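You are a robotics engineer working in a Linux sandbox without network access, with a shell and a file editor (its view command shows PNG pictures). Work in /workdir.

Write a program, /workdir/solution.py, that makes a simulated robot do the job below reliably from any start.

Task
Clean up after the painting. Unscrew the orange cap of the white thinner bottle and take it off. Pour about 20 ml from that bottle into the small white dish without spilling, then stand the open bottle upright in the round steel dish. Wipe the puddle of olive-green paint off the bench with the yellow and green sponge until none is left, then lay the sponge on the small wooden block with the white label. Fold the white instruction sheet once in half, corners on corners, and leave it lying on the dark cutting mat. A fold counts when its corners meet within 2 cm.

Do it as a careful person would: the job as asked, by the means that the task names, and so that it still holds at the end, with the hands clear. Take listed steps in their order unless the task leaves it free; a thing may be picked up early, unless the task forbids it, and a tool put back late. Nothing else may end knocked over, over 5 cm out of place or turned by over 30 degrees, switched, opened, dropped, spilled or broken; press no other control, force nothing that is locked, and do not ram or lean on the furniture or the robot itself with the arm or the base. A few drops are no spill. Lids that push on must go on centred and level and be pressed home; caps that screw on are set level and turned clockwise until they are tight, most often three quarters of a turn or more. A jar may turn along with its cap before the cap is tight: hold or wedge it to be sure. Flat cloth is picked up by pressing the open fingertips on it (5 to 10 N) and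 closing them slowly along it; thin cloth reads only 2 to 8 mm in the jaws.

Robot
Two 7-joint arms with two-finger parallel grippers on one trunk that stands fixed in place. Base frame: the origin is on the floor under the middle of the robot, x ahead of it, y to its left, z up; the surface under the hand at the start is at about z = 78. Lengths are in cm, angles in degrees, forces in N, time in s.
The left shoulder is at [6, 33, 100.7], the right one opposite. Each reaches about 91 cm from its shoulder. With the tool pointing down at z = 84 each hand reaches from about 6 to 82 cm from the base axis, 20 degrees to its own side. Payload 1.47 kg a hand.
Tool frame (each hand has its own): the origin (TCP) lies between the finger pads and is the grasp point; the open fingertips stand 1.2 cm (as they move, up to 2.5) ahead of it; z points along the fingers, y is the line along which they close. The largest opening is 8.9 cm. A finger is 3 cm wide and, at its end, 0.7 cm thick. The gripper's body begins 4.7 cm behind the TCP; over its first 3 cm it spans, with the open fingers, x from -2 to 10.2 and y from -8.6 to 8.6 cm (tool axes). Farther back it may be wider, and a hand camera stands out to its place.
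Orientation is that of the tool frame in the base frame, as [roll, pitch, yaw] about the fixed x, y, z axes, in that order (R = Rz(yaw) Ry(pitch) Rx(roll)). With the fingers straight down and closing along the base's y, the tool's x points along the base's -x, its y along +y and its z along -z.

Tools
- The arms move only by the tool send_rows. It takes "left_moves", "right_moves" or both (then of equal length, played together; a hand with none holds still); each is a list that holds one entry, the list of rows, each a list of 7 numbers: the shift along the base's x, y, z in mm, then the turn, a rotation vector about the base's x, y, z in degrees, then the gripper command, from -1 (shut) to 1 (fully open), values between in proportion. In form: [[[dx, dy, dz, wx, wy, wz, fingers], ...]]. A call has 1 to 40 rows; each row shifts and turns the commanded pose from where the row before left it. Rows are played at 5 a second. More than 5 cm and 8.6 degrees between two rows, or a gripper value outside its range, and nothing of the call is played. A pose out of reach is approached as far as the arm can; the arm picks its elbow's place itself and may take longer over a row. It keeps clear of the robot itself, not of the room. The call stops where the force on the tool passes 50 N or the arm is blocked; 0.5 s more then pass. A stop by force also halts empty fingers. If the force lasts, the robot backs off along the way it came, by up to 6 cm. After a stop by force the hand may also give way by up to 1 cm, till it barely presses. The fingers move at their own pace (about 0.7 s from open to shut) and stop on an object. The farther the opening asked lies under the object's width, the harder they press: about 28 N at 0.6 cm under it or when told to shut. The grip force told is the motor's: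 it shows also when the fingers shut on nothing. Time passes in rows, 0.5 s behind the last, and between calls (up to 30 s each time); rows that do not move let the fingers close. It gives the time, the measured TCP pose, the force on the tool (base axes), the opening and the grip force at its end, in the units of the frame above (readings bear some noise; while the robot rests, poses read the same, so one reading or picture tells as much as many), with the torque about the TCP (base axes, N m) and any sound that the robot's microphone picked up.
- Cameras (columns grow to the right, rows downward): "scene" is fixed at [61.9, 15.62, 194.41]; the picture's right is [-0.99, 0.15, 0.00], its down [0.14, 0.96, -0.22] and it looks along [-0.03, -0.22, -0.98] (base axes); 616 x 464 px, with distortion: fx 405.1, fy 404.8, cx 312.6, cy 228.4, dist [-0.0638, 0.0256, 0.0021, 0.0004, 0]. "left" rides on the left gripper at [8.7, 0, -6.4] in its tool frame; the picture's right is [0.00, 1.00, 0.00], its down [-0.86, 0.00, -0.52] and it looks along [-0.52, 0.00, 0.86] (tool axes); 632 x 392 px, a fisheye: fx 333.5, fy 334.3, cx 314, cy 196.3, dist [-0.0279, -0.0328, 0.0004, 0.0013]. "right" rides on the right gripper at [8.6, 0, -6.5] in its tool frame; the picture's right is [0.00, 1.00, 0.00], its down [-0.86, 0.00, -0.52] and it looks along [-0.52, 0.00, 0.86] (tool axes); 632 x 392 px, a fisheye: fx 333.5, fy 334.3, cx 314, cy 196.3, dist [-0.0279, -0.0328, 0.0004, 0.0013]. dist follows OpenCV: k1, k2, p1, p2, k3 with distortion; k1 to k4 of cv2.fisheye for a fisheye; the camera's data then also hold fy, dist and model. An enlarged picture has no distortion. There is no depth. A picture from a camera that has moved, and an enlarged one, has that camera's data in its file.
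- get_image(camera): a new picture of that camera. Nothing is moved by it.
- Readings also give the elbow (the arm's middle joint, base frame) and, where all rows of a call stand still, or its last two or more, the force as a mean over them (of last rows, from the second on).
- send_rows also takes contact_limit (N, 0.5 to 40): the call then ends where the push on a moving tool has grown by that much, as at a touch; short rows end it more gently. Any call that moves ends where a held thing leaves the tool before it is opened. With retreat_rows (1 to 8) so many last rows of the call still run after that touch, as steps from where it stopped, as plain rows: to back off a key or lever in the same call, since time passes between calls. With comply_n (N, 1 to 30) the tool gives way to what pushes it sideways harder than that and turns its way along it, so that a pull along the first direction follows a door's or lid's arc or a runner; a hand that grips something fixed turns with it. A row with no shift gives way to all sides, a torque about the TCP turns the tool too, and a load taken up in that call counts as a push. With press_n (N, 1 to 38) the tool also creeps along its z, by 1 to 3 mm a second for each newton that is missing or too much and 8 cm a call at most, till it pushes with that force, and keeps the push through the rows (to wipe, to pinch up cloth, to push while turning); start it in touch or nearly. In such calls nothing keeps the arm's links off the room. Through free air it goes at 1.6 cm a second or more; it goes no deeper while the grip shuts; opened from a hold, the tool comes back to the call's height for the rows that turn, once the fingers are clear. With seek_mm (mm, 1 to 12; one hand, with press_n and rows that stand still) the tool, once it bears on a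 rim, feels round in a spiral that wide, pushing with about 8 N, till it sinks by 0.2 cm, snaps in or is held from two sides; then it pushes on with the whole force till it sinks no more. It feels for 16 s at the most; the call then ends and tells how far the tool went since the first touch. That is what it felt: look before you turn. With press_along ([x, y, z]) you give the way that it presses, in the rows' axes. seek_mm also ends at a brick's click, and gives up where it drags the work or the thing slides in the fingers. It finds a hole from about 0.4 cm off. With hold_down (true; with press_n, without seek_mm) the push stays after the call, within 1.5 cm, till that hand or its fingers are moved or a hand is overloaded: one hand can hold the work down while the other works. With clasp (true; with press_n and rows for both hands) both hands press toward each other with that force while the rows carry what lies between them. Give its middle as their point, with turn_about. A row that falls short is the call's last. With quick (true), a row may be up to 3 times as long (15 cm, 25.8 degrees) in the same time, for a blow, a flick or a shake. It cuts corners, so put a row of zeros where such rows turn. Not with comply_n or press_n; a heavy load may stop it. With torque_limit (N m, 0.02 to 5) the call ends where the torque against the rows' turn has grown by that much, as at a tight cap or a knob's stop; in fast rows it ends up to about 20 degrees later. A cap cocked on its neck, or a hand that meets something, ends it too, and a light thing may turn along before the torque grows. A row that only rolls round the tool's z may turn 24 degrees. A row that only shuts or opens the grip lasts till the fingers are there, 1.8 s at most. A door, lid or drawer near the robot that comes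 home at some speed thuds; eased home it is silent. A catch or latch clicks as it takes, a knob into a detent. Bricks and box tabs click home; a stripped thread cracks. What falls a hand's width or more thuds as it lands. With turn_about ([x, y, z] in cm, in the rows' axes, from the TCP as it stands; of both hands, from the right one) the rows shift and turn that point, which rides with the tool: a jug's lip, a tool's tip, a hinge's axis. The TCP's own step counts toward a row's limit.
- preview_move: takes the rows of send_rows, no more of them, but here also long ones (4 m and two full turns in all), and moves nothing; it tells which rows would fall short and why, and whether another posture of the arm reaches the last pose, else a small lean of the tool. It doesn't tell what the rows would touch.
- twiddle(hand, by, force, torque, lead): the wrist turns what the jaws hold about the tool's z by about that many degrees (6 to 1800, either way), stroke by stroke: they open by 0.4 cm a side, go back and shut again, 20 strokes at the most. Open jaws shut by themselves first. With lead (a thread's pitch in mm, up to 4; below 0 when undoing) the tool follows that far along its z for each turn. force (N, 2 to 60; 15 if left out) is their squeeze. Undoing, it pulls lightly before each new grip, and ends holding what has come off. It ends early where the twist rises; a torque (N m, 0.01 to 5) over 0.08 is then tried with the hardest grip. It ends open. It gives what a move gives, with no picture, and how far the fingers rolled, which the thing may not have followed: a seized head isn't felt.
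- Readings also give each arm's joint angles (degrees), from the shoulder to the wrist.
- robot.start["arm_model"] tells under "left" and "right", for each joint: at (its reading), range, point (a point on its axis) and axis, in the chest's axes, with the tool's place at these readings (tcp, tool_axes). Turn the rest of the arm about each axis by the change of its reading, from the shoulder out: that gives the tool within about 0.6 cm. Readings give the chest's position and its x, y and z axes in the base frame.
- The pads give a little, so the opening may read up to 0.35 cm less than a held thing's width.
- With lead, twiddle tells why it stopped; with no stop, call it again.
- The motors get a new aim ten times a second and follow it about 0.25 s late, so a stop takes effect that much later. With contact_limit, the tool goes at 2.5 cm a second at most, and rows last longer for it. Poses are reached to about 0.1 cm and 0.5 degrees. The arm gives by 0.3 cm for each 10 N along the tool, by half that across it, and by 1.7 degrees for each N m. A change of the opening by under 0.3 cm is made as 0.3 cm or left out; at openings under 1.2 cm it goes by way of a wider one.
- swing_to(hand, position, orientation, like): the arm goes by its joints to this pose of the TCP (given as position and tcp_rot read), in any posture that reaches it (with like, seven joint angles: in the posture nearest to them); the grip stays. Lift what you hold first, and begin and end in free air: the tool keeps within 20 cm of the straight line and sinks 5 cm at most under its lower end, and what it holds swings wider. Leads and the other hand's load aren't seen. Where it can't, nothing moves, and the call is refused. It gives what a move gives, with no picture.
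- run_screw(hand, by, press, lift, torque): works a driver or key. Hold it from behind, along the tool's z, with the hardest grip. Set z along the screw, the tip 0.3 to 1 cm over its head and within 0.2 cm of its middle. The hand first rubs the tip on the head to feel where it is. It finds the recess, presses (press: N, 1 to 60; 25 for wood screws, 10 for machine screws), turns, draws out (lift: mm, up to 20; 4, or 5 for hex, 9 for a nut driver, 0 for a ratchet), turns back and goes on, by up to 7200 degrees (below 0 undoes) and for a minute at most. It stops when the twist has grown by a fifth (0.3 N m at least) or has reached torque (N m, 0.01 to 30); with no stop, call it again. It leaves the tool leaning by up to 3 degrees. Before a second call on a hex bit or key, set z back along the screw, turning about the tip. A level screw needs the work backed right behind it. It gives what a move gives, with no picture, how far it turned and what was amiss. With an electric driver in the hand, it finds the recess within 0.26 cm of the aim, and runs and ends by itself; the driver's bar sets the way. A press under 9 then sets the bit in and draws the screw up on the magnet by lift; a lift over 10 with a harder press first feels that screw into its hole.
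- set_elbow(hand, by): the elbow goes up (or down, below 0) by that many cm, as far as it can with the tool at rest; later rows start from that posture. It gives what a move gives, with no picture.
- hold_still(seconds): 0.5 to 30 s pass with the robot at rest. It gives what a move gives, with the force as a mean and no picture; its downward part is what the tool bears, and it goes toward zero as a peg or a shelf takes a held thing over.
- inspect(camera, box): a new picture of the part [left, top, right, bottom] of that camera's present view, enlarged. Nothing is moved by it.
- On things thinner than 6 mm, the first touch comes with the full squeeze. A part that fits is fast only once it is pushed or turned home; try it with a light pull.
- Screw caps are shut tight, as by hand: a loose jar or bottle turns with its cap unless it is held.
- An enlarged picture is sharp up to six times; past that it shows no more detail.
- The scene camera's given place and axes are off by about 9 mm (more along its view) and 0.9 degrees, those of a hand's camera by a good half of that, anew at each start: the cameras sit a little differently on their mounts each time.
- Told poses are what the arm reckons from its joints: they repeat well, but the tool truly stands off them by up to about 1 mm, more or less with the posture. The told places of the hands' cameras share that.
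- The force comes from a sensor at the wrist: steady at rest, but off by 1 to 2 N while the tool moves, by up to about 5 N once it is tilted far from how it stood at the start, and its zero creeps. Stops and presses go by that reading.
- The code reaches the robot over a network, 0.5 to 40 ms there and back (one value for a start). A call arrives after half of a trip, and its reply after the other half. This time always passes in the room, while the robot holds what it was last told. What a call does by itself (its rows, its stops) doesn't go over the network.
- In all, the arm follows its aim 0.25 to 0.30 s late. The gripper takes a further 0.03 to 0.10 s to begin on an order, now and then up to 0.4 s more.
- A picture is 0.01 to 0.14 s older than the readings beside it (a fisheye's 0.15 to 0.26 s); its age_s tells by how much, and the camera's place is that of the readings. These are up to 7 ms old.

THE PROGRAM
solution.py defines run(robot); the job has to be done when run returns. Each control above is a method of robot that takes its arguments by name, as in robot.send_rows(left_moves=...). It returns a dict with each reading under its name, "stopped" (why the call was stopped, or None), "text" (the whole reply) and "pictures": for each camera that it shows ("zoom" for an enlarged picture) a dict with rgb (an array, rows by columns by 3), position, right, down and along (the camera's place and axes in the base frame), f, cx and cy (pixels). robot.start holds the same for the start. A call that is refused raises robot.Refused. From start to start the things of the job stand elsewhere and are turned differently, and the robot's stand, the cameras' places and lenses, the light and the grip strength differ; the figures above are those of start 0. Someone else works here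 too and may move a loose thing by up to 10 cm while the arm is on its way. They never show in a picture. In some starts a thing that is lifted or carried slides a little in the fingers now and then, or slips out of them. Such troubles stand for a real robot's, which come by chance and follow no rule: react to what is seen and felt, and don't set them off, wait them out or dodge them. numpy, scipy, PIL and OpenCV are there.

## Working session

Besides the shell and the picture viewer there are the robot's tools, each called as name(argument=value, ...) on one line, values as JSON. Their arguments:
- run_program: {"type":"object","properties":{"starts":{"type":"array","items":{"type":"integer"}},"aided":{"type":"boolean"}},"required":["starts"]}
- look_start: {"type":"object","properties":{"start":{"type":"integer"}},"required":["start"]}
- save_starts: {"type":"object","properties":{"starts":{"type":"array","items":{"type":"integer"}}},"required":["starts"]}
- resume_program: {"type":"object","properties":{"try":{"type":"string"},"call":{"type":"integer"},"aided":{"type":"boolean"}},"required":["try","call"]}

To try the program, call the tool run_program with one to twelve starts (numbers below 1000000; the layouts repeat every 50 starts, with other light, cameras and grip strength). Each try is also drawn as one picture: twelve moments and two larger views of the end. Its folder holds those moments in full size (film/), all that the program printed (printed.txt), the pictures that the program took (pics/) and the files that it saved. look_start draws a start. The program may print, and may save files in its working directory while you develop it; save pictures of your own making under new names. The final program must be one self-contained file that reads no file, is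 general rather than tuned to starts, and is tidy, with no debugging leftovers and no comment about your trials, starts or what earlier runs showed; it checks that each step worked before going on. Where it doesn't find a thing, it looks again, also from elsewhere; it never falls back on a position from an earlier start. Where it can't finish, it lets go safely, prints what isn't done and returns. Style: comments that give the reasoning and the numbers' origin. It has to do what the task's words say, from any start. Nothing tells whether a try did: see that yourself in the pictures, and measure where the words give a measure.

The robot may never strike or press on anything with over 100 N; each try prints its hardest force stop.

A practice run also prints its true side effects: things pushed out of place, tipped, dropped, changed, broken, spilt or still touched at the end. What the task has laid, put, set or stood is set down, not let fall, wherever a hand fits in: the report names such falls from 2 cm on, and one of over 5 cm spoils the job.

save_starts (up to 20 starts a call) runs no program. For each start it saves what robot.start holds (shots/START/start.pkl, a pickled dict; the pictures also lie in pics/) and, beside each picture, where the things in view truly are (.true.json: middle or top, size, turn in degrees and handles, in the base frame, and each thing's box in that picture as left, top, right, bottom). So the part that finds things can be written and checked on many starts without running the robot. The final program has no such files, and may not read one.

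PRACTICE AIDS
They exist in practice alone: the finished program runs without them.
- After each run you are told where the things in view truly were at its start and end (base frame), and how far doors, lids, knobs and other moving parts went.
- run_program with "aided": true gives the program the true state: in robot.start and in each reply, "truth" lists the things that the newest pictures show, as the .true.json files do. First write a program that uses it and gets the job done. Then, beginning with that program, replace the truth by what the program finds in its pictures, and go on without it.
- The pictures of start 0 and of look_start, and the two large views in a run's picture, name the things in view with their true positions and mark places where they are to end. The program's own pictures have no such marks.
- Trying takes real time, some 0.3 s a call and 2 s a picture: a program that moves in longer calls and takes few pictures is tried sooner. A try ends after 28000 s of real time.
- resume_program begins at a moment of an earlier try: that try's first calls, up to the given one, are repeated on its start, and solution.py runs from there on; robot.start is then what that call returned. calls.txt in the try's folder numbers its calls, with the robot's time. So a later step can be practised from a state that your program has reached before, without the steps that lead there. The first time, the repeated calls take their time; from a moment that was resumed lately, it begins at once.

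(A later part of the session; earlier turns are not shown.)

View /workdir/tmp/m.png

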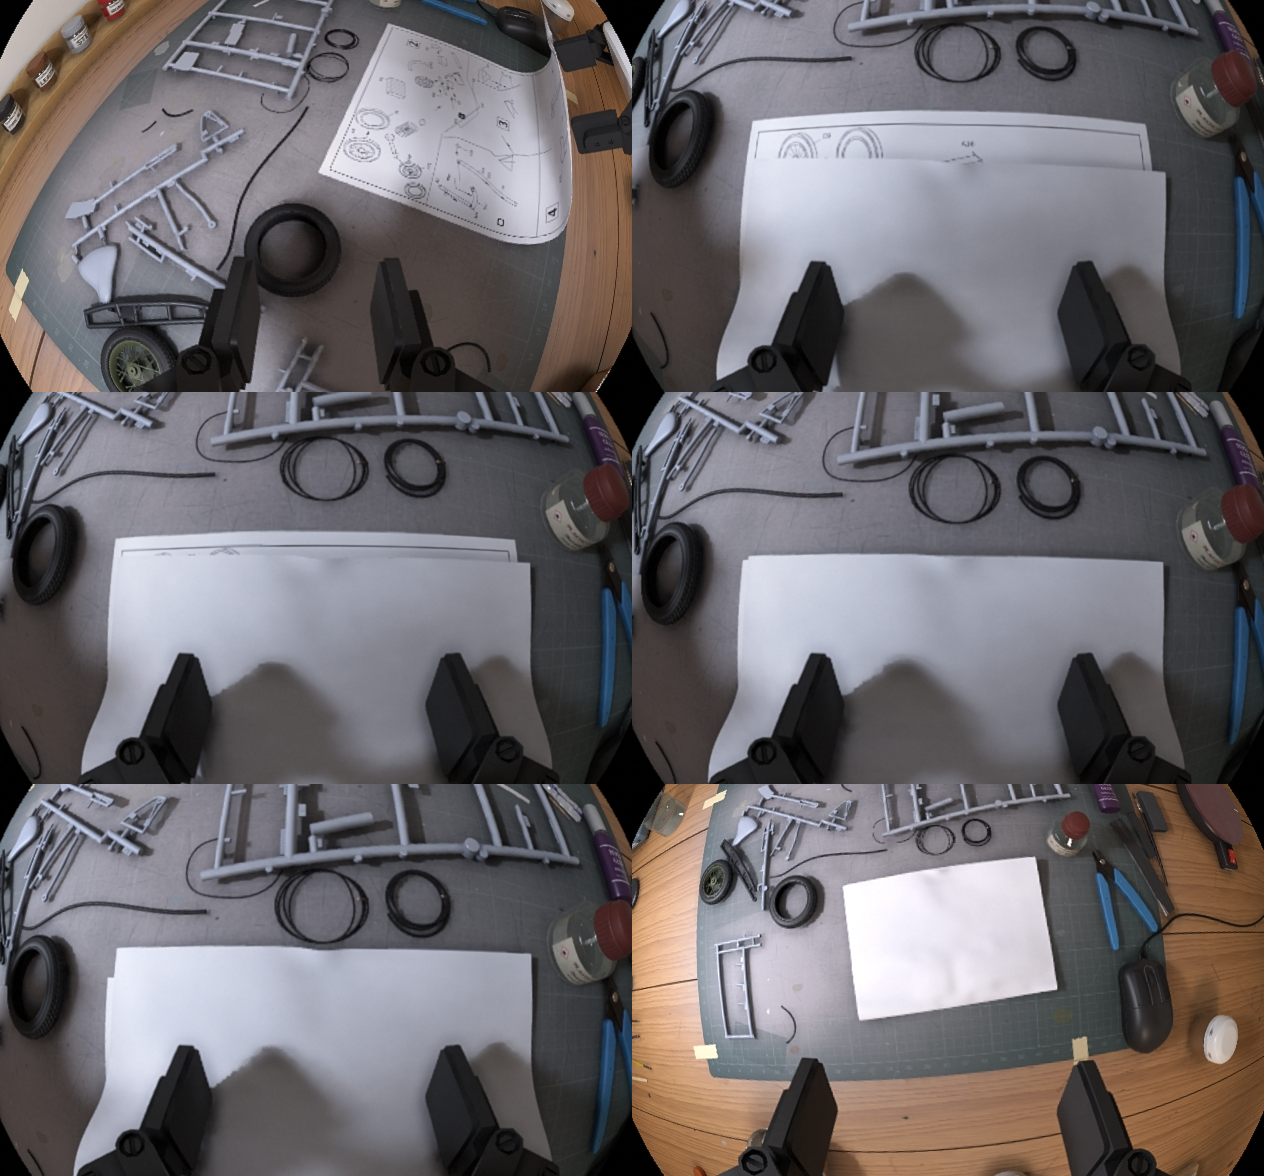

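```bash
cd /workdir && wc -l src/*.py && grep -n "three quarters" src/*.py && ls runs | tail -20
```

```text
   86 src/a_geom.py
   83 src/b_view.py
  195 src/c_hand.py
   97 src/d_calib.py
  182 src/e_find.py
  144 src/f_room.py
   92 src/g_liquid.py
  635 src/h_job.py
  341 src/i_fold.py
   37 src/j_run.py
 1892 total
src/h_job.py:412:        tilt, ml = 66.0, 0.0  # by its shape, the bottle would have to be three quarters full to run here
046_start10016
047_start10012
048_start10012
049_start10012
050_start10012
051_start10012
052_start10014
053_start10014
054_start11000
054_start11017
054_start11019
054_start11020
054_start11021
054_start11023
054_start11026
054_start11027
054_start11028
054_start11030
054_start11032
054_start11033
```

```bash
cd /workdir && cat src/i_fold.py && cat src/j_run.py
```

```text
from h_job import *


# ------------------------------------------------------------------- the sheet

LENGTH, WIDTH = 29.7, 21.0  # A4


def steps_down(image, axis):
    """How far the light falls from the 0.3 cm before each cell (0.05 cm) to the 0.3 cm behind it.
    Paper against the mat gives the full 0.5, a printed line much less."""
    return np.clip(ndimage.correlate1d(image, np.r_[np.ones(6), 0, -np.ones(6)] / 6, axis), -0.1, 0.5)


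def light_at(view, pose, along, across, turn):
    """The light on a grid round the far end of a sheet at `pose`, the grid turned by `turn`."""
    grid = np.dstack([*np.meshgrid(along, across, indexing="ij"), np.zeros((len(along), len(across)))])
    return view.sample(view.logs[..., 2], SHEET.placed(pose, grid @ matrix(Z * turn).T + [LENGTH / 2, 0, 78.35]))


def find_end(view, pose):
    """How far ahead the paper's far end lies against the dark mat, up to 4 cm either way from
    where a sheet at `pose` has it, and how it is turned. None if it isn't seen."""
    along, turns = np.arange(-4.5, 4.5, 0.05), np.arange(-9, 9.1, 0.33)
    across = np.arange(-9, 9, 0.1)
    fronts = np.array([steps_down(light_at(view, pose, along, across, turn), 0).mean(1) for turn in turns])
    fronts = ndimage.gaussian_filter(fronts, 2.5)  # the clipped steps have flat tops
    best, row = np.unravel_index(np.argmax(fronts), fronts.shape)
    print('  end', fronts.max().round(2), along[row].round(2), turns[best].round(2))  #DEV
    return (along[row], turns[best]) if fronts.max() > 0.15 else None


def ending_at(pose, end, aside=0.0):
    """The pose of a sheet whose far end was found like that."""
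    turn = pose[2] + end[1]
    return at(pose + LENGTH / 2 * heading(pose[2]) + matrix(Z * turn) @ [end[0] - LENGTH / 2, aside, 0], turn)


def printed(view, pose, end):
    """Whether that end shows the printed side, which has a frame line 0.7 cm inside its edge.
    The line dims the light by 0.15 or more; the blank back varies by under 0.01."""
    band = cv2.blur(light_at(view, pose, end[0] - np.arange(0.4, 1.4, 0.03), np.arange(-8, 8, 0.1), end[1]), (9, 1))
    print('  printed', np.median(np.median(band, 0) - band.min(0)))  #DEV
    return np.median(np.median(band, 0) - band.min(0)) > 0.05


def refine_sheet(view, pose):
    """The sheet's pose from its far end and the sides there, as far as they are seen."""
    end = find_end(view, pose)
    if end is None:
        return pose
    across = np.arange(-14, 14, 0.05)
    strip = light_at(view, pose, end[0] - np.arange(0.3, 4, 0.1), across, end[1])
    lefts = ndimage.gaussian_filter1d(steps_down(strip, 1).mean(0), 2.5)
    rights = ndimage.gaussian_filter1d(steps_down(strip[:, ::-1], 1).mean(0)[::-1], 2.5)
    sides = (lefts[:, None] + rights) / 2 * (np.abs(across[:, None] - across - WIDTH - 0.2) < 0.8)
    left, right = np.unravel_index(np.argmax(sides), sides.shape)
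    print('  sides', sides.max().round(2), across[left].round(2), across[right].round(2))  #DEV
    return ending_at(pose, end, (across[left] + across[right]) / 2 if sides.max() > 0.25 else 0)


class Fold:
    """Folds the near half of the sheet over onto the far half. A full pinch would crumple it, so
    the left hand only arches it, and the right one goes in under the arch and turns the half over.
    Places on the sheet are: along it from the near edge, left of its middle, up from the bench."""

    def __init__(self, job):
        self.job, self.left, self.right, self.room = job, job.left, job.right, job.room
        self.pose = None

    def offset(self, along, left, up=0.0):
        """A shift in the sheet's axes, in the base's."""
        return matrix(Z * self.pose[2]) @ [along, left, up]

    def place(self, along, left, up=0.0):
        return at(self.pose, BENCH) + self.offset(along - LENGTH / 2, left, up)

    def leaning(self, toward, lean, camera):
        """The tool leant toward an azimuth of the sheet, its camera that far round from there."""
        return pointing(self.pose[2] + toward + camera, lean, self.pose[2] + toward)

    def tips(self, place, rot, width=0.0):
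        """The pose that has the middle of the fingertips at that place."""
        return self.place(*place) - rot[:, 2] * tip_ahead(width), rot

    def note(self, tag, *hands):  #DEV
        truth = [t for t in self.left.state.get('truth', []) if t['name'] == 'instruction sheet']  #DEV
        if 'truth' not in self.left.state: return  #DEV
        views = {hand.side: hand.look() for hand in hands}  #DEV
        truth = [t for t in self.left.state.get('truth', []) if t['name'] == 'instruction sheet']  #DEV
        corners = np.array(truth[0]['own_corners']) if truth else None  #DEV
        self.job.log.append((tag, {side: (v.picture, getattr(self, side).mount, v.tone) for side, v in views.items()}, corners,  #DEV
                             self.pose.copy(), {h.side: (h.pos, h.rot, h.width, h.reading('elbow')) for h in (self.left, self.right)}))  #DEV
        if truth:  #DEV
            local = (corners - self.place(0, 0)) @ matrix(Z * self.pose[2])  #DEV
            print(' ', tag, local.round(1).tolist(), np.linalg.norm(corners[:2] - corners[:1:-1], axis=1))  #DEV

    def find(self):
        """Ends with the left hand close over the sheet, which it has just seen there."""
        left = self.left
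        left.opening = OPEN
        for _ in range(4):
            pose = self.job.place_of(SHEET)
            self.pose = np.r_[pose[:2], wrap(pose[2], 180)]
            rot = self.leaning(0, 33, 0)  # the camera then looks straight down
            left.travel(*self.tips((11, 0, 22), rot, OPEN))
            left.move(*self.tips((11, 0, 14), rot, OPEN))
            seen = self.job.spot(left, SHEET)
            if apart(seen, pose) < 1.5 and abs(wrap(seen[2] - pose[2], 180)) < 5:
                self.pose = np.r_[seen[:2], wrap(seen[2], 180)]
                return
        raise Trouble("the sheet doesn't stay in one place")

    def entry(self, toward, lean, side=0.0):
        """The poses of the shut right hand on its way under the near edge. Its fingers lie one on
        the other at first, 3 cm wide and 1.4 cm thick, and then roll to lie side by side. They go
        in by only 1.5 cm and then rise as the edge does: pushed in further, they would dent it."""
        blade, fork = self.leaning(toward, lean, 90), self.leaning(0, 40, 0)
        lead = 1.5 * np.sin(np.radians(toward))  # coming in aslant, one corner is ahead
        poses = [self.tips((along - abs(lead), side + lead, up), blade)
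                 for along, up in ((-1.3, 0.7), (0.8, 0.7), (1.8, 1.3), (2.4, 2.8))]
        roll = turn_of(fork @ blade.T)
        for part in 0.25, 0.5, 0.75, 1:
            place = (2.4 + 0.3 * part - abs(lead) * (1 - part), (side + lead) * (1 - part), 2.8 + 0.9 * part)
            poses.append(self.tips(place, matrix(roll * part) @ blade))
        return poses + [self.tips((4.4, 0, 4.6), fork)]

    def plan(self, asides):
        """How far to draw the sheet back and aside, and how the right hand comes in, so that it
        stays clear of what stands in front. Best is straight on and as flat as the knuckles let it."""
        def merit(choice):
            back, aside, toward, lean = choice
            poses = [(pos - self.offset(back, aside), rot) for pos, rot in self.entry(toward, lean)]
            room = min(self.room.clearance(np.vstack([hand_points(*pose, 0) for pose in poses]), [SHEET]),
                       self.room.clearance(np.vstack([arm_points(self.right.shoulder, *pose) for pose in poses])) - 7)
            drawn = abs(back - (self.pose[0] > 68)) / 4 + aside / 8  # a far sheet is better drawn into reach
            return 2 * min(room, 1.3) - abs(toward) / 40 - (46 - lean) / 12 - drawn

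        return max(product((-1, 0, 1), asides, range(-40, 41, 10), (46, 42, 38)), key=merit)

    def arch(self, back, aside, opening):
        """The left fingertips press on the sheet, draw it clear of the model parts beside and behind
        it, and close by 1.6 cm. That far from the edge the arch is wide there, and springs back flat."""
        left = self.left
        rot = self.leaning(0, 10, 0)
        left.path([self.tips((11, 0, up), rot, OPEN) for up in (8, 1.5)])
        unloaded = left.reading("moment")
        if not left.touch(3):
            raise Trouble("the left hand doesn't meet the sheet")
        drag = self.offset(-back, -aside)
        left.shift(drag, step=0.5, press_n=3)
        self.pose = self.pose + drag
        self.room.poses[SHEET] = self.pose.copy()
        for _ in range(6):
            # Both fingertips have to bear: the torque tells how far off the middle the force acts.
            left.grip(OPEN, rows=3, press_n=8)
            axis = left.rot[:, 0]
            off = -100 * (left.reading("moment") - unloaded) @ axis / max(left.reading("force")[2], 1)
            if abs(off) < 1.5:
                break
            left.send([np.r_[0, 0, 0, axis * -0.8 * np.clip(off / 4.8, -1, 1)]], press_n=8)
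        left.grip(opening, rows=5, press_n=8)

    def mouth(self, view):
        """Where the near edge stands highest over a finger's width, and how high."""
        sides, ups = np.arange(-4, 4.1, 0.25), np.arange(0.2, 3, 0.05)
        seen = view.sample(white(*view.tints), np.array([[self.place(0.4, side, up) for side in sides] for up in ups]))
        edge = ndimage.minimum_filter1d(seen, 7, 0, origin=-3) > 0.5  # glints on the bench are smaller
        heights = ndimage.median_filter(np.where(edge.any(0), ups[edge.argmax(0)], ups[-1]), 3)
        room = np.minimum(ndimage.minimum_filter1d(heights, 13), 2.2) - 0.05 * np.abs(sides)
        best = 6 + np.argmax(room[6:-6])
        print('  mouth', heights[::4], sides[best], room[best])  #DEV
        return sides[best], room[best]

    def go_under(self, toward, lean):
        """The shut right fingers go in under the arch, and the left hand lets it down on them.
        Returns the rest of their way in."""
        left, right = self.left, self.right
        front, blade = self.entry(toward, lean)[0]
        right.opening = 0
        right.travel(front + self.offset(-4, 0, 17), blade)
        right.path([(front + self.offset(-1, 0, 6), blade), (front, blade)], step=2)
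        side, height = self.mouth(right.look())
        self.note('arch', right)  #DEV
        if height < 1.5:  # their upper edge is 1.2 cm above the bench
            raise Trouble("the sheet doesn't arch")
        poses = self.entry(toward, lean, side)
        right.path(poses[:3], step=0.5)
        left.grip(OPEN, rows=3, press_n=5)
        return poses[3:]

    def press(self, place, rot, opening):
        """The left hand lets go of the sheet, if it holds it, and holds it down at another place."""
        left = self.left
        left.opening = opening
        left.travel(*self.tips(np.add(place, (0, 6, 8)), rot, opening))
        left.call("set_elbow", hand="left", by=20)  # or the forearm would come down on the standing bottle
        left.move(*self.tips(np.add(place, (0, 0, 2.8)), rot, opening), step=1.5)
        if not left.touch(3.2, limit=4):
            raise Trouble("the left hand doesn't meet the sheet")
        left.shift(-0.4 * Z)  # the arm gives: this brings the force to about 6 N
        print('  press', left.reading('force'), left.reading('elbow'))  #DEV

    def let_go(self, *away):
        """The left hand leaves the sheet straight up, so as not to drag it, and then goes that far away."""
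        left = self.left
        left.path([(left.pos + 2 * Z, left.rot), (left.pos + self.offset(*away), left.rot)], step=2)

    def lift(self, way_in):
        """With the far half held, the right hand goes on in, spreads its fingers, and turns the
        near half over on them."""
        left, right = self.left, self.right
        self.let_go(4, 2, 8)
        left.move(*self.tips((23, 6, 12), self.leaning(-20, 33, 0), OPEN))
        self.pose = refine_sheet(left.look(), self.pose)
        self.press((26.5, 7.3, 0), self.leaning(-68, 57, 0), 4.5)  # flat and from the side, out of the flap's way
        right.path(way_in[:-1], step=0.7)
        right.path(way_in[-1:], step=0.7)
        view = right.look()
        backs = np.array([[[1.5, side, ahead] for side in np.linspace(-0.4, 0.4, 5)] for ahead in (1.2, 1.6, 2.0)])
        covered = view.sample(view.tints[2], right.pos + backs @ right.rot.T).max()
        print('  covered', covered)  #DEV
        self.note('dived', right)  #DEV
        if covered < -0.7:  # the black fingers themselves are seen
            raise Trouble("the sheet doesn't lie on the right hand")
        fork = self.leaning(0, 40, 0)
        right.opening = OPEN
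        right.move(*self.tips((4.9, 0, 4.8), fork, OPEN))
        right.grip(OPEN)
        # An arc round the middle of the sheet, a little too tight, so that the paper creeps up the fingers.
        arc = (6.5, 0, 5.3), (8.7, 0, 6.1), (11.3, 0, 7.3), (13.5, 0, 7.9)
        right.path([self.tips(place, fork, OPEN) for place in arc], step=1)
        self.note('top', right)  #DEV
        # Back from the parts behind the sheet; beyond x = 67 the hands would also be at full stretch.
        drag = self.offset(-max(self.pose[0] - 67, 1.5), 0)
        shift_both(left, right, drag)
        self.let_go(0, 12, 7)
        self.pose = self.room.poses[SHEET] = refine_sheet(left.look(), self.pose + drag)

    def align(self):
        """Lays the flap's edge on the far edge. White on white can't be measured, so the flap is
        first drawn too far, till its edge shows against the dark mat."""
        right = self.right
        # At this height the fingers' lower edges are 0.6 cm over the mat. The flap springs against
        # them and goes along; any higher it would slip, any lower the whole sheet would go.
        fork, low = self.leaning(0, 40, 0), 1.85
        arc = (16.5, 0, 7.7), (18.7, 0, 6.3), (20, 0, 4.5), (20.5, 0, low)
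        right.path([self.tips(place, fork, OPEN) for place in arc], step=1)
        self.note('down', right)  #DEV
        along = 22.0  # the flap reaches 2 to 7 cm past the fingertips
        for _ in range(9):
            right.move(*self.tips((along, 0, low), fork, OPEN), step=1)
            view = right.look()
            end = find_end(view, self.pose)
            self.note('laid', right)  #DEV
            if end is None:
                raise Trouble("the sheet's far end is out of sight")
            ahead, turn = end
            if printed(view, self.pose, end):
                # Still the lower half's end. If that has gone ahead, the whole sheet slides: ease off.
                self.pose = self.room.poses[SHEET] = ending_at(self.pose, end)
                along, low = along - ahead, low + 0.2 * (ahead > 0.7)
            elif ahead - abs(np.radians(turn)) * WIDTH / 2 > 0.5:
                break
            along += 1.25
        else:
            raise Trouble("the flap doesn't come over")
        # A flap that lies askew has swung about the fold. Creasing lets out another 0.5 cm of it.
        right.move(*self.tips((along - ahead - 0.5, -0.17 * turn, low), matrix(-Z * turn) @ fork, OPEN), step=0.5)
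        self.note('final', right)  #DEV
        if not right.touch(3):
            raise Trouble("the right hand doesn't meet the flap")

    def crease(self):
        """The left hand pins the flap, and the right one presses the fold flat, spot by spot: a
        stroke along it would drag the paper."""
        right = self.right
        self.press((27.3, 7.5, 0), self.leaning(-60, 40, 90), 0.0)
        right.shift(self.offset(-2, -2, 5), step=1.5)
        thumb = self.leaning(0, 25, 90)
        right.opening = 0
        right.move(*self.tips((17.5, -2, 8), thumb))
        # First 2 cm from the fold, which gathers the loop there, then on the fold itself.
        for along, side in [(17.2, side) for side in (0, 6, -6)] + [(15.8, side) for side in (-9, -6, -3, 0, 3, 6)]:
            high = 5 if along > 17 else 3
            right.path([self.tips((along + 0.7, side, high), thumb), self.tips((along, side, 0.9), thumb)], step=1.5)
            # The arm gives, which makes about 6 N of this. Each press ends in free air, where the
            # tool stands as commanded; else the next one would be reckoned from too high up.
            right.shift(-Z, step=0.5)
            print('  dab', along, side, right.reading('force'))  #DEV
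            right.shift(2.8 * Z, step=1.5)
        self.let_go(0, 8, 10)
        right.shift(self.offset(0, -10, 12))

    def mismatch(self):
        """How far apart the corners are, from the folded sheet's outline: a flap that is short,
        long or askew leaves it longer by half as much. None if no folded sheet is seen."""
        left = self.left
        left.opening = OPEN
        left.travel(*vantage(self.place(22, 0), 34, self.leaning(-10, 31, 0)))
        view = left.look()
        self.note('end', left)  #DEV
        far, near = find_end(view, self.pose), find_end(view, at(self.place(LENGTH, 0), self.pose[2] + 180))
        if far is None or near is None:
            return None
        return 2 * abs(far[0] + near[0] + 0.1) + np.radians(abs(far[1] - near[1])) * WIDTH

    def back_out(self):
        """Both hands leave the sheet, which lies down flat again as long as it has no crease."""
        left, right = self.left, self.right
        if right.pos[2] < CLEAR:
            along = (right.pos - self.place(0, 0)) @ heading(self.pose[2])
            right.shift(self.offset(-5, 0, 4) if along < 8 else self.offset(0, 0, 10), step=1.5)
        left.shift(2 * Z)
        left.rise(CLEAR)
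        right.park()

    def run(self):
        """Each new attempt at turning the half over arches the sheet a little higher."""
        for attempt in range(4):
            self.find()
            back, aside, toward, lean = self.plan([0] if attempt else [2.5, 4])
            print('  plan', back, aside, toward, lean)  #DEV
            try:
                self.arch(back, aside, 7.3 - 0.2 * attempt)
                self.lift(self.go_under(toward, lean))
                self.align()
                break
            except Trouble:
                print('  RETRY', sys.exc_info()[1])  #DEV
                self.back_out()
        else:
            raise Trouble("the near half doesn't come over")
        for _ in range(2):  # a fold that stands open is pressed again
            self.crease()
            self.right.park()
            gap = self.mismatch()
            print('  mismatch', gap)  #DEV
            if gap is not None and gap < 2:  # the task's measure
                return self.left.park()
        raise Trouble("the folded sheet's corners don't meet")
from i_fold import *


# --------------------------------------------------------------- the whole job

def run(robot):
    job = Job(robot)
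    run.job = job  #DEV
    undone = []

    def attempt(what, step, *arguments):
        """Does one step; true if it worked. However it fails, the hands still get cleared afterwards."""
        try:
            step(*arguments)
            print('DONE', what, job.left.state['time_s'])  #DEV
            return True
        except Exception as trouble:
            import traceback; print('FAIL', what, repr(trouble), traceback.format_exc().split('File ')[-2][:150].replace('\n', ' '), '' if isinstance(trouble, (Trouble, robot.Refused)) else 'CRASH ' + traceback.format_exc())  #DEV
            undone.append(f"{what} ({trouble})")
            return False

    if not attempt("the whole job", job.survey):
        print("Not done:", undone[0])
        return
    if attempt("opening the bottle, pouring and standing it in the steel dish", job.despite_slips, job.uncap, CAP):
        attempt("laying the cap aside", job.free_left_hand)
        attempt("pouring 20 ml into the white dish", job.pour)
        attempt("standing the bottle in the steel dish", job.stand_bottle)
    attempt("clearing the hands", job.clear_hands)
    if job.cap_fell:
        attempt("picking up the fallen cap", job.despite_slips, job.put_cap_aside, LOOSE_CAP)
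    attempt("wiping up the paint", job.despite_slips, job.wipe, SPONGE)
    attempt("laying the sponge on the block", job.despite_slips, job.lay_sponge, SPONGE)
    attempt("clearing the hands", job.clear_hands)
    attempt("folding the sheet", Fold(job).run)
    attempt("clearing the hands", job.clear_hands)
    print("Not done: " + "; ".join(undone) if undone else "The job is done.")
```

```bash
cd /workdir && sed -n 1,330p src/h_job.py
```

```text
from g_liquid import *


# --------------------------------------------------------------------- the job

# Where the hands meet, and the way the right one points there: well to the left of its forearm,
# as in pouring. In line with the forearm, the wrist could go over to its other side.
MEETING, APPROACH = np.array([52.0, 12.0, 98.0]), 90.0
ON_CAP = MEETING + 7.1 * Z  # the left hand there, with the right one 5.5 cm above the bottle's bottom
WAITING = np.array([42.0, -25.0, 108.0])  # the right hand on its way to and from there
BOTTLE_HEIGHT = 11.6  # without its cap
DOSE = 20.0  # ml
# The openings that the jaws read on the bottle's body, cap and neck, and on the sponge. That is held
# across its narrow side and squeezed by a quarter: a harder grip pops it out.
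BODY_WIDTH, CAP_WIDTH, NECK_WIDTH, SPONGE_WIDTH = 4.35, 2.56, 2.05, 4.6
SPONGE_BEARS = 81.8  # the TCP's height when the held sponge meets the bench; squeezed, it bulges by 0.5 cm
ANY_SIDE = range(0, 360, 15)  # for the camera, where a thing is round


def plan_wipe(paint, rooms, end):
    """Picks a turn of the hand and landing places, as cells of 0.25 cm, that bring the paint under
    the sponge. `rooms` tells for each turn where the sponge may go, `end` which end to prefer."""
    plans = []
    for camera, allowed in rooms.items():
        along, across = np.tensordot(matrix(-Z * camera)[:2, :2], np.mgrid[-22:23, -22:23] / 4, 1)
        inset = np.minimum(4.5 - np.abs(along), 3.0 - np.abs(across))  # the sponge bears on 9 by 6 cm
        # Paint is taken up best well inside the outline, but not under the middle, which the jaws squeeze.
        uptake = np.sqrt(np.clip(inset, 0, 3)) * (1 + ramp(np.abs(along), 1, 2.7) + 0.02 * end * along)
        rest, stops = paint.copy(), []
        while len(stops) < 4:
            gain = cv2.filter2D(rest, -1, uptake, borderType=cv2.BORDER_CONSTANT) * allowed
            stop = np.unravel_index(np.argmax(gain), gain.shape)
            if gain[stop] < 0.01:
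                break
            stops.append(stop)
            landing = np.zeros_like(rest)
            landing[stop] = 1
            rest = rest * (cv2.filter2D(landing, -1, 1.0 * (inset > 0), borderType=cv2.BORDER_CONSTANT) < 0.5)
        plans.append((rest.sum() / paint.sum() * 20 + len(stops) + abs(camera - 45) / 300, camera, allowed, stops))
    return min(plans, key=lambda plan: plan[0])[1:]


class Job:

    def __init__(self, robot):
        state = dict(robot.start)
        self.left, self.right = Hand(robot, state, "left"), Hand(robot, state, "right")
        self.room = Room()
        self.log = []  #DEV
        self.cap_fell = False
        self.mouth = np.array([BOTTLE_HEIGHT - 5.5, 0.0, 0.0]), np.eye(3)  # place and axes in the right tool's frame

    def other(self, hand):
        return self.right if hand is self.left else self.left

    # ---- looking

    def survey(self):
        """Looks over the bench from three sides with each hand, fits the cameras and finds the things."""
        hands = self.left, self.right
        shots = [(hand.side, hand.first_sight[0]) for hand in hands]
        for hand in hands:
            hand.travel(np.array([33.0, 28.0 * hand.sign, 112.0]), pointing(-170 * hand.sign))
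            shots.append((hand.side, hand.look()))
        for hand in hands:
            for pos, rot in (([42.0, 10.0 * hand.sign, 110.0], pointing(-90 * hand.sign)),
                             ([40.0, 22.0 * hand.sign, 110.0], pointing(0, 31))):
                hand.travel(np.array(pos), rot)
                shots.append((hand.side, hand.look()))
            hand.park()
        mounts = calibrate(shots)
        views = []
        for hand in hands:
            own = [view for side, view in shots if side == hand.side]
            hand.mount, hand.tone = mounts[hand.side], tone_of(own)
            views += [View(view.picture, hand.mount, hand.tone) for view in own]
        self.room.map_bench(views)
        self.room.find_puddle(views)
        for shape in CAP, DISH, STEEL, SPONGE, BLOCK, SHEET:
            self.room.learn(shape, views)

    def look_around(self):
        """New views of the bench, taken by the hands that are free."""
        views = []
        for hand in self.left, self.right:
            if not hand.carrying:
                for y in 44.0, 24.0, 4.0:
                    hand.travel(np.array([37.0, y * hand.sign, 112.0]), pointing(0, 25))
                    views.append(hand.look())
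                hand.park()
        return views

    def place_of(self, shape):
        """The thing's pose; if it hasn't been seen yet, it is looked for from other places."""
        if shape not in self.room.poses and not self.room.learn(shape, self.look_around()):
            raise Trouble(f"the {shape.name} can't be found")
        return self.room.poses[shape]

    def spot(self, hand, shape):
        """Finds the thing anew from where the hand is; failing that, from higher up on either side."""
        old, pos, rot = at(self.room.poses[shape], 108), at(hand.pos, 108), hand.rot
        if self.room.refind(shape, [hand.look()]):
            return self.room.poses[shape]
        hand.rise(108)
        views = []
        for camera in hand.outward(old) + np.array([70, -70]):
            # A load leaves the camera a strip of the bench only 11 cm deep, so it steps across the old place.
            stops = [(np.maximum(old + step * heading(camera), NEAREST), pointing(camera)) for step in (-13, -4, 5)]
            for stop in stops if hand.carrying else [(pos, pointing(camera, 8))]:
                hand.travel(*stop)
                views.append(hand.look())
        if not self.room.refind(shape, views):
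            raise Trouble(f"the {shape.name} is no longer where it was")
        hand.travel(pos, rot)
        return self.room.poses[shape]

    # ---- taking and setting down

    def roomiest(self, hand, pos, cameras, opening, without):
        """Of the given sides for the camera, the one that leaves the gripper most room. Among
        roomy ones, that which keeps the last joint nearest to the middle of its range."""
        def merit(camera):
            room = self.room.clearance(hand_points(pos, pointing(camera), opening), without)
            twist = abs(wrap(camera - hand.outward(pos)))
            return min(room, 2.5) - twist / 180 - 10 * (twist > 165)
        return pointing(max(cameras, key=merit))

    def take(self, hand, shape, z, opening, squeeze, width, cameras):
        """Takes a thing from above. z is the TCP's height for it on the bench; the jaws come with
        `opening`, are driven to `squeeze` and should stop at `width`; `cameras` gives the sides that
        the camera may be on for a pose. False if the thing lies out of that hand's reach."""
        hover = max(shape.top + 6.5, 94.0)
        for _ in range(5):
            pose = self.place_of(shape)
            if not hand.reaches(pose):
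                hand.rise(CLEAR)
                return False
            rot = self.roomiest(hand, at(pose, z), cameras(pose), opening, [shape])
            hand.opening = opening
            if apart(hand.pos, pose) > 2:
                hand.rise(CLEAR)
                hand.travel(at(pose, CLEAR), rot)
            hand.travel(at(pose, hover), rot)
            seen = self.spot(hand, shape)
            if apart(seen, pose) > 1.5 or shape.period and abs(wrap(seen[2] - pose[2], shape.period)) > 10:
                continue
            grasp = at(seen, z + self.room.level(seen) - BENCH)
            hand.travel(at(seen, hover - 2), self.roomiest(hand, grasp, cameras(seen), opening, [shape]))
            if not hand.move(grasp, step=0.5, contact_limit=4) and hand.hold(squeeze, width):
                return True
            hand.release(opening)
            hand.move(at(seen, hover), step=2)
        raise Trouble(f"the {shape.name} can't be gripped")

    def set_down(self, hand, spot, z, slack, opening):
        """Lowers the load till it bears and lets go. It should bear at height z, or up to `slack` higher
        if it has slid in the fingers. If it doesn't, it is lifted again, and the result is false."""
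        hand.move(at(spot, z + slack + 1.2), step=2)
        touched = hand.touch(slack + 2.7, limit=2.5)
        print('  set down', touched, hand.pos[2] - z)  #DEV
        if not touched or not -1.0 < hand.pos[2] - z < slack:
            hand.shift(Z * 5, step=2)
            return False
        hand.release(opening)
        hand.shift(Z * 3, step=1.5)
        hand.rise(CLEAR)
        return True

    def carry(self, hand, spot, rot, underside, shape):
        """Carries a load, whose underside hangs that far under the TCP, just over what is in its way."""
        way = np.linspace(hand.pos, at(spot, hand.pos[2]), 40)
        z = self.room.highest(way, shape.radius + 3, [shape]) + 2.5 + underside
        for pos in way[::4]:
            while self.room.clearance(hand_points(at(pos, z), rot, hand.width), [shape]) < 5 and z < CLEAR:
                z += 1
        hand.rise(z, step=2)
        hand.travel(at(spot, max(z, hand.pos[2])), rot, step=2.5, turn=6)

    def put_on_bench(self, hand, shape, z, opening, room, cameras, cost):
        """Sets the load down on the cheapest spot with that much room round it, and parks the hand."""
        for slack in 1.3, 2.5, 2.5:  # bearing too high at a second place means that it hangs lower
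            spot = self.room.free_spot(room, cost, [shape])
            rot = self.roomiest(hand, at(spot, z), cameras, opening, [shape])
            self.carry(hand, spot, rot, z - BENCH, shape)
            if self.set_down(hand, spot, z, slack, opening):
                self.room.poses[shape] = at(spot, azimuth(rot[:, 0]))
                return hand.park()
            self.room.bare &= np.linalg.norm(self.room.bench - spot, axis=-1) > room  # something has been put there
        raise Trouble(f"the {shape.name} can't be set down")

    def between_hands(self, shape):
        """The cost of spots that both hands should reach well, near to where the thing lies."""
        def cost(points):
            spans = [np.linalg.norm((points - hand.shoulder)[..., :2], axis=-1) for hand in (self.left, self.right)]
            near = np.linalg.norm(points[..., :2] - self.room.poses[shape][:2], axis=-1)
            return near + 5 * np.maximum(np.max(spans, 0) - 61, 0) + 5 * np.maximum(28 - np.min(spans, 0), 0)
        return cost

    def despite_slips(self, step, shape):
        """Does a step that takes a thing up, and begins it anew when the thing slips out."""
        for _ in range(4):
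            try:
                return step()
            except Slipped:
                self.clear_hands()
                for lost in shape, LOAD:  # it may have bounced anywhere
                    self.room.poses.pop(lost, None)
        raise Trouble(f"the {shape.name} keeps slipping out of the fingers")

    def sideways(self, point):
        """The azimuth in which the right hand comes in level to a point: the wrist, 27 cm behind,
        has to stay 35 cm from the shoulder."""
        span = apart(point, self.right.shoulder)
        cosine = np.clip((span ** 2 + 27 ** 2 - 35 ** 2) / (2 * 27 * span), -1, 1)
        return self.right.outward(point) + np.degrees(np.arccos(cosine))

    def unload(self, hand):
        """Stands what the hand holds on a free spot to its own side, out of the way of the later work."""
        spot = self.room.free_spot(7, lambda points: np.linalg.norm(points[..., :2] - [48, 52 * hand.sign], axis=-1))
        # Held from the side, the bottle is leant by 14 degrees to keep the wrist off the bench; it topples at 26.
        rot = hand.rot if hand.rot[2, 2] < -0.9 else pointing(self.sideways(spot), 76)
        hand.rise(CLEAR + 8)  # a bottle that hangs by its neck then passes over the dishes
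        hand.travel(at(spot, hand.pos[2]), rot, step=2.5, turn=5)
        hand.touch(hand.pos[2] - BENCH)
        self.room.poses[LOAD] = at(spot, 0)

    def clear(self, hand):
        """Opens and parks a hand; what it still holds is set down first."""
        hand.carrying = False
        if hand.loaded:
            self.unload(hand)
        if hand.pos[2] < CLEAR + 9:
            hand.release(OPEN)
            hand.shift(-5 * hand.rot[:, 2], step=2)
        hand.park()

    def clear_hands(self):
        """Clears an empty hand first, so that it is out of the other's way."""
        left, right = self.left, self.right
        if left.loaded and right.loaded and np.linalg.norm(left.pos - right.pos) < 9:  # both are on the bottle
            (left if right.carrying else right).release(OPEN)
        for hand in sorted((left, right), key=lambda hand: hand.loaded):
            self.clear(hand)

    # ---- the bottle

    def bring_bottle(self):
        """The right hand moves the bottle into the left one's reach."""
        right, grip = self.right, 85.9  # the fingers on the straight part, the cap 0.7 cm under the palm
        self.left.park()
        if not self.take(right, CAP, grip, 7.5, 0, BODY_WIDTH, lambda pose: ANY_SIDE):
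            raise Trouble("the bottle is out of reach")
        self.put_on_bench(right, CAP, grip, 7.5, 5, ANY_SIDE, self.between_hands(CAP))

    def bottle_has_fallen(self):
        """If the bottle's place isn't known, it is looked for both standing and lying."""
        if CAP not in self.room.poses and FALLEN not in self.room.poses:
            views = self.look_around()
            if not self.room.learn(CAP, views):
                self.room.learn(FALLEN, views)
        return FALLEN in self.room.poses

    def lift_standing(self):
        """The left hand lifts the bottle by its cap, and the right one comes in level to its middle."""
        left, right = self.left, self.right
        for _ in range(3):
            # From 0.7 cm over the cap's top, the fingertips cover all of it and stay off the bottle's shoulder.
            if self.take(left, CAP, 90.6, 5.5, 0, CAP_WIDTH, lambda pose: [APPROACH - 90]):
                break
            self.bring_bottle()
        else:
            raise Trouble("the bottle stays out of reach")
        del self.room.poses[CAP]
        left.rise(ON_CAP[2] - 6, step=2.5)
        left.travel(ON_CAP, pointing(APPROACH - 90), step=2.5)
        level, ahead = pointing(APPROACH, 90), heading(APPROACH)
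        right.opening = OPEN
        right.travel(WAITING, pointing(APPROACH, 30))
        right.travel(MEETING - 9 * ahead + 2 * Z, pointing(APPROACH, 50))
        right.travel(MEETING - 7 * ahead, level)
        right.move(MEETING, level, step=1.5)
        if not right.hold(0, BODY_WIDTH):
            raise Slipped("the bottle isn't in the right hand")

    def lift_fallen(self):
        """The right hand takes the lying bottle with its camera on the cap's side, which is the
        same hold as on a standing one, rights it, and the left hand comes down on the cap."""
        left, right = self.left, self.right
        if not self.take(right, FALLEN, 80.9, 7.5, 0, BODY_WIDTH, lambda pose: [pose[2]]):  # fingertips 0.5 cm up
            raise Trouble("the bottle has rolled out of reach")
        del self.room.poses[FALLEN]
        right.rise(CLEAR + 4, step=2.5)
        right.travel(WAITING, pointing(APPROACH, 30))
        right.travel(MEETING, pointing(APPROACH, 45), step=2.5, turn=5)
        right.travel(MEETING - 0.6 * heading(APPROACH), pointing(APPROACH, 90), turn=5)  # it sits nearer the fingertips
        left.opening = 4.5
        left.travel(ON_CAP + 5 * Z, pointing(APPROACH - 90))
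        left.move(ON_CAP, step=0.5, contact_limit=4)
        if not left.hold(0, CAP_WIDTH):
            raise Slipped("the cap isn't in the left hand")

    def uncap(self):
        """The right hand holds the bottle in the air while the left one unscrews the cap."""
        left = self.left
        for shape in DISH, STEEL:  # with the open bottle in hand there is no searching for them
            self.place_of(shape)
        if self.bottle_has_fallen():
            self.lift_fallen()
        else:
            self.lift_standing()
        left.carrying = False
        for _ in range(8):
            # Short turns keep the left camera away from the right one. A bottle's thread rises about 3 mm a turn.
            why = left.call("twiddle", hand="left", by=-150, force=30, torque=1.5, lead=-3)["stopped"]
            print('  twiddle', (why or '')[:80], left.width, left.reading("force"), self.right.reading("force"))  #DEV
            if why and self.lift_cap():  # it has come off, or it doesn't turn any more
                return
        raise Trouble("the cap doesn't come off")

    def lift_cap(self):
        """Pulls lightly at the cap; true if the neck is then bare. Else the left hand goes back round it."""
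        left, right, on_neck = self.left, self.right, self.left.pos
        left.grip(0)
        if not left.shift(3 * Z, step=0.5, contact_limit=8) and left.hold(0, CAP_WIDTH):
            return True
        # It sticks, or it has slipped out: back on the neck, or off the bottle.
        left.release(4)
        left.move(on_neck + 3 * Z, step=1)
        view = right.look()
        neck = right.pos + (self.mouth[0] + circle(0.4, 0) - 0.3 * X) @ right.rot.T
```

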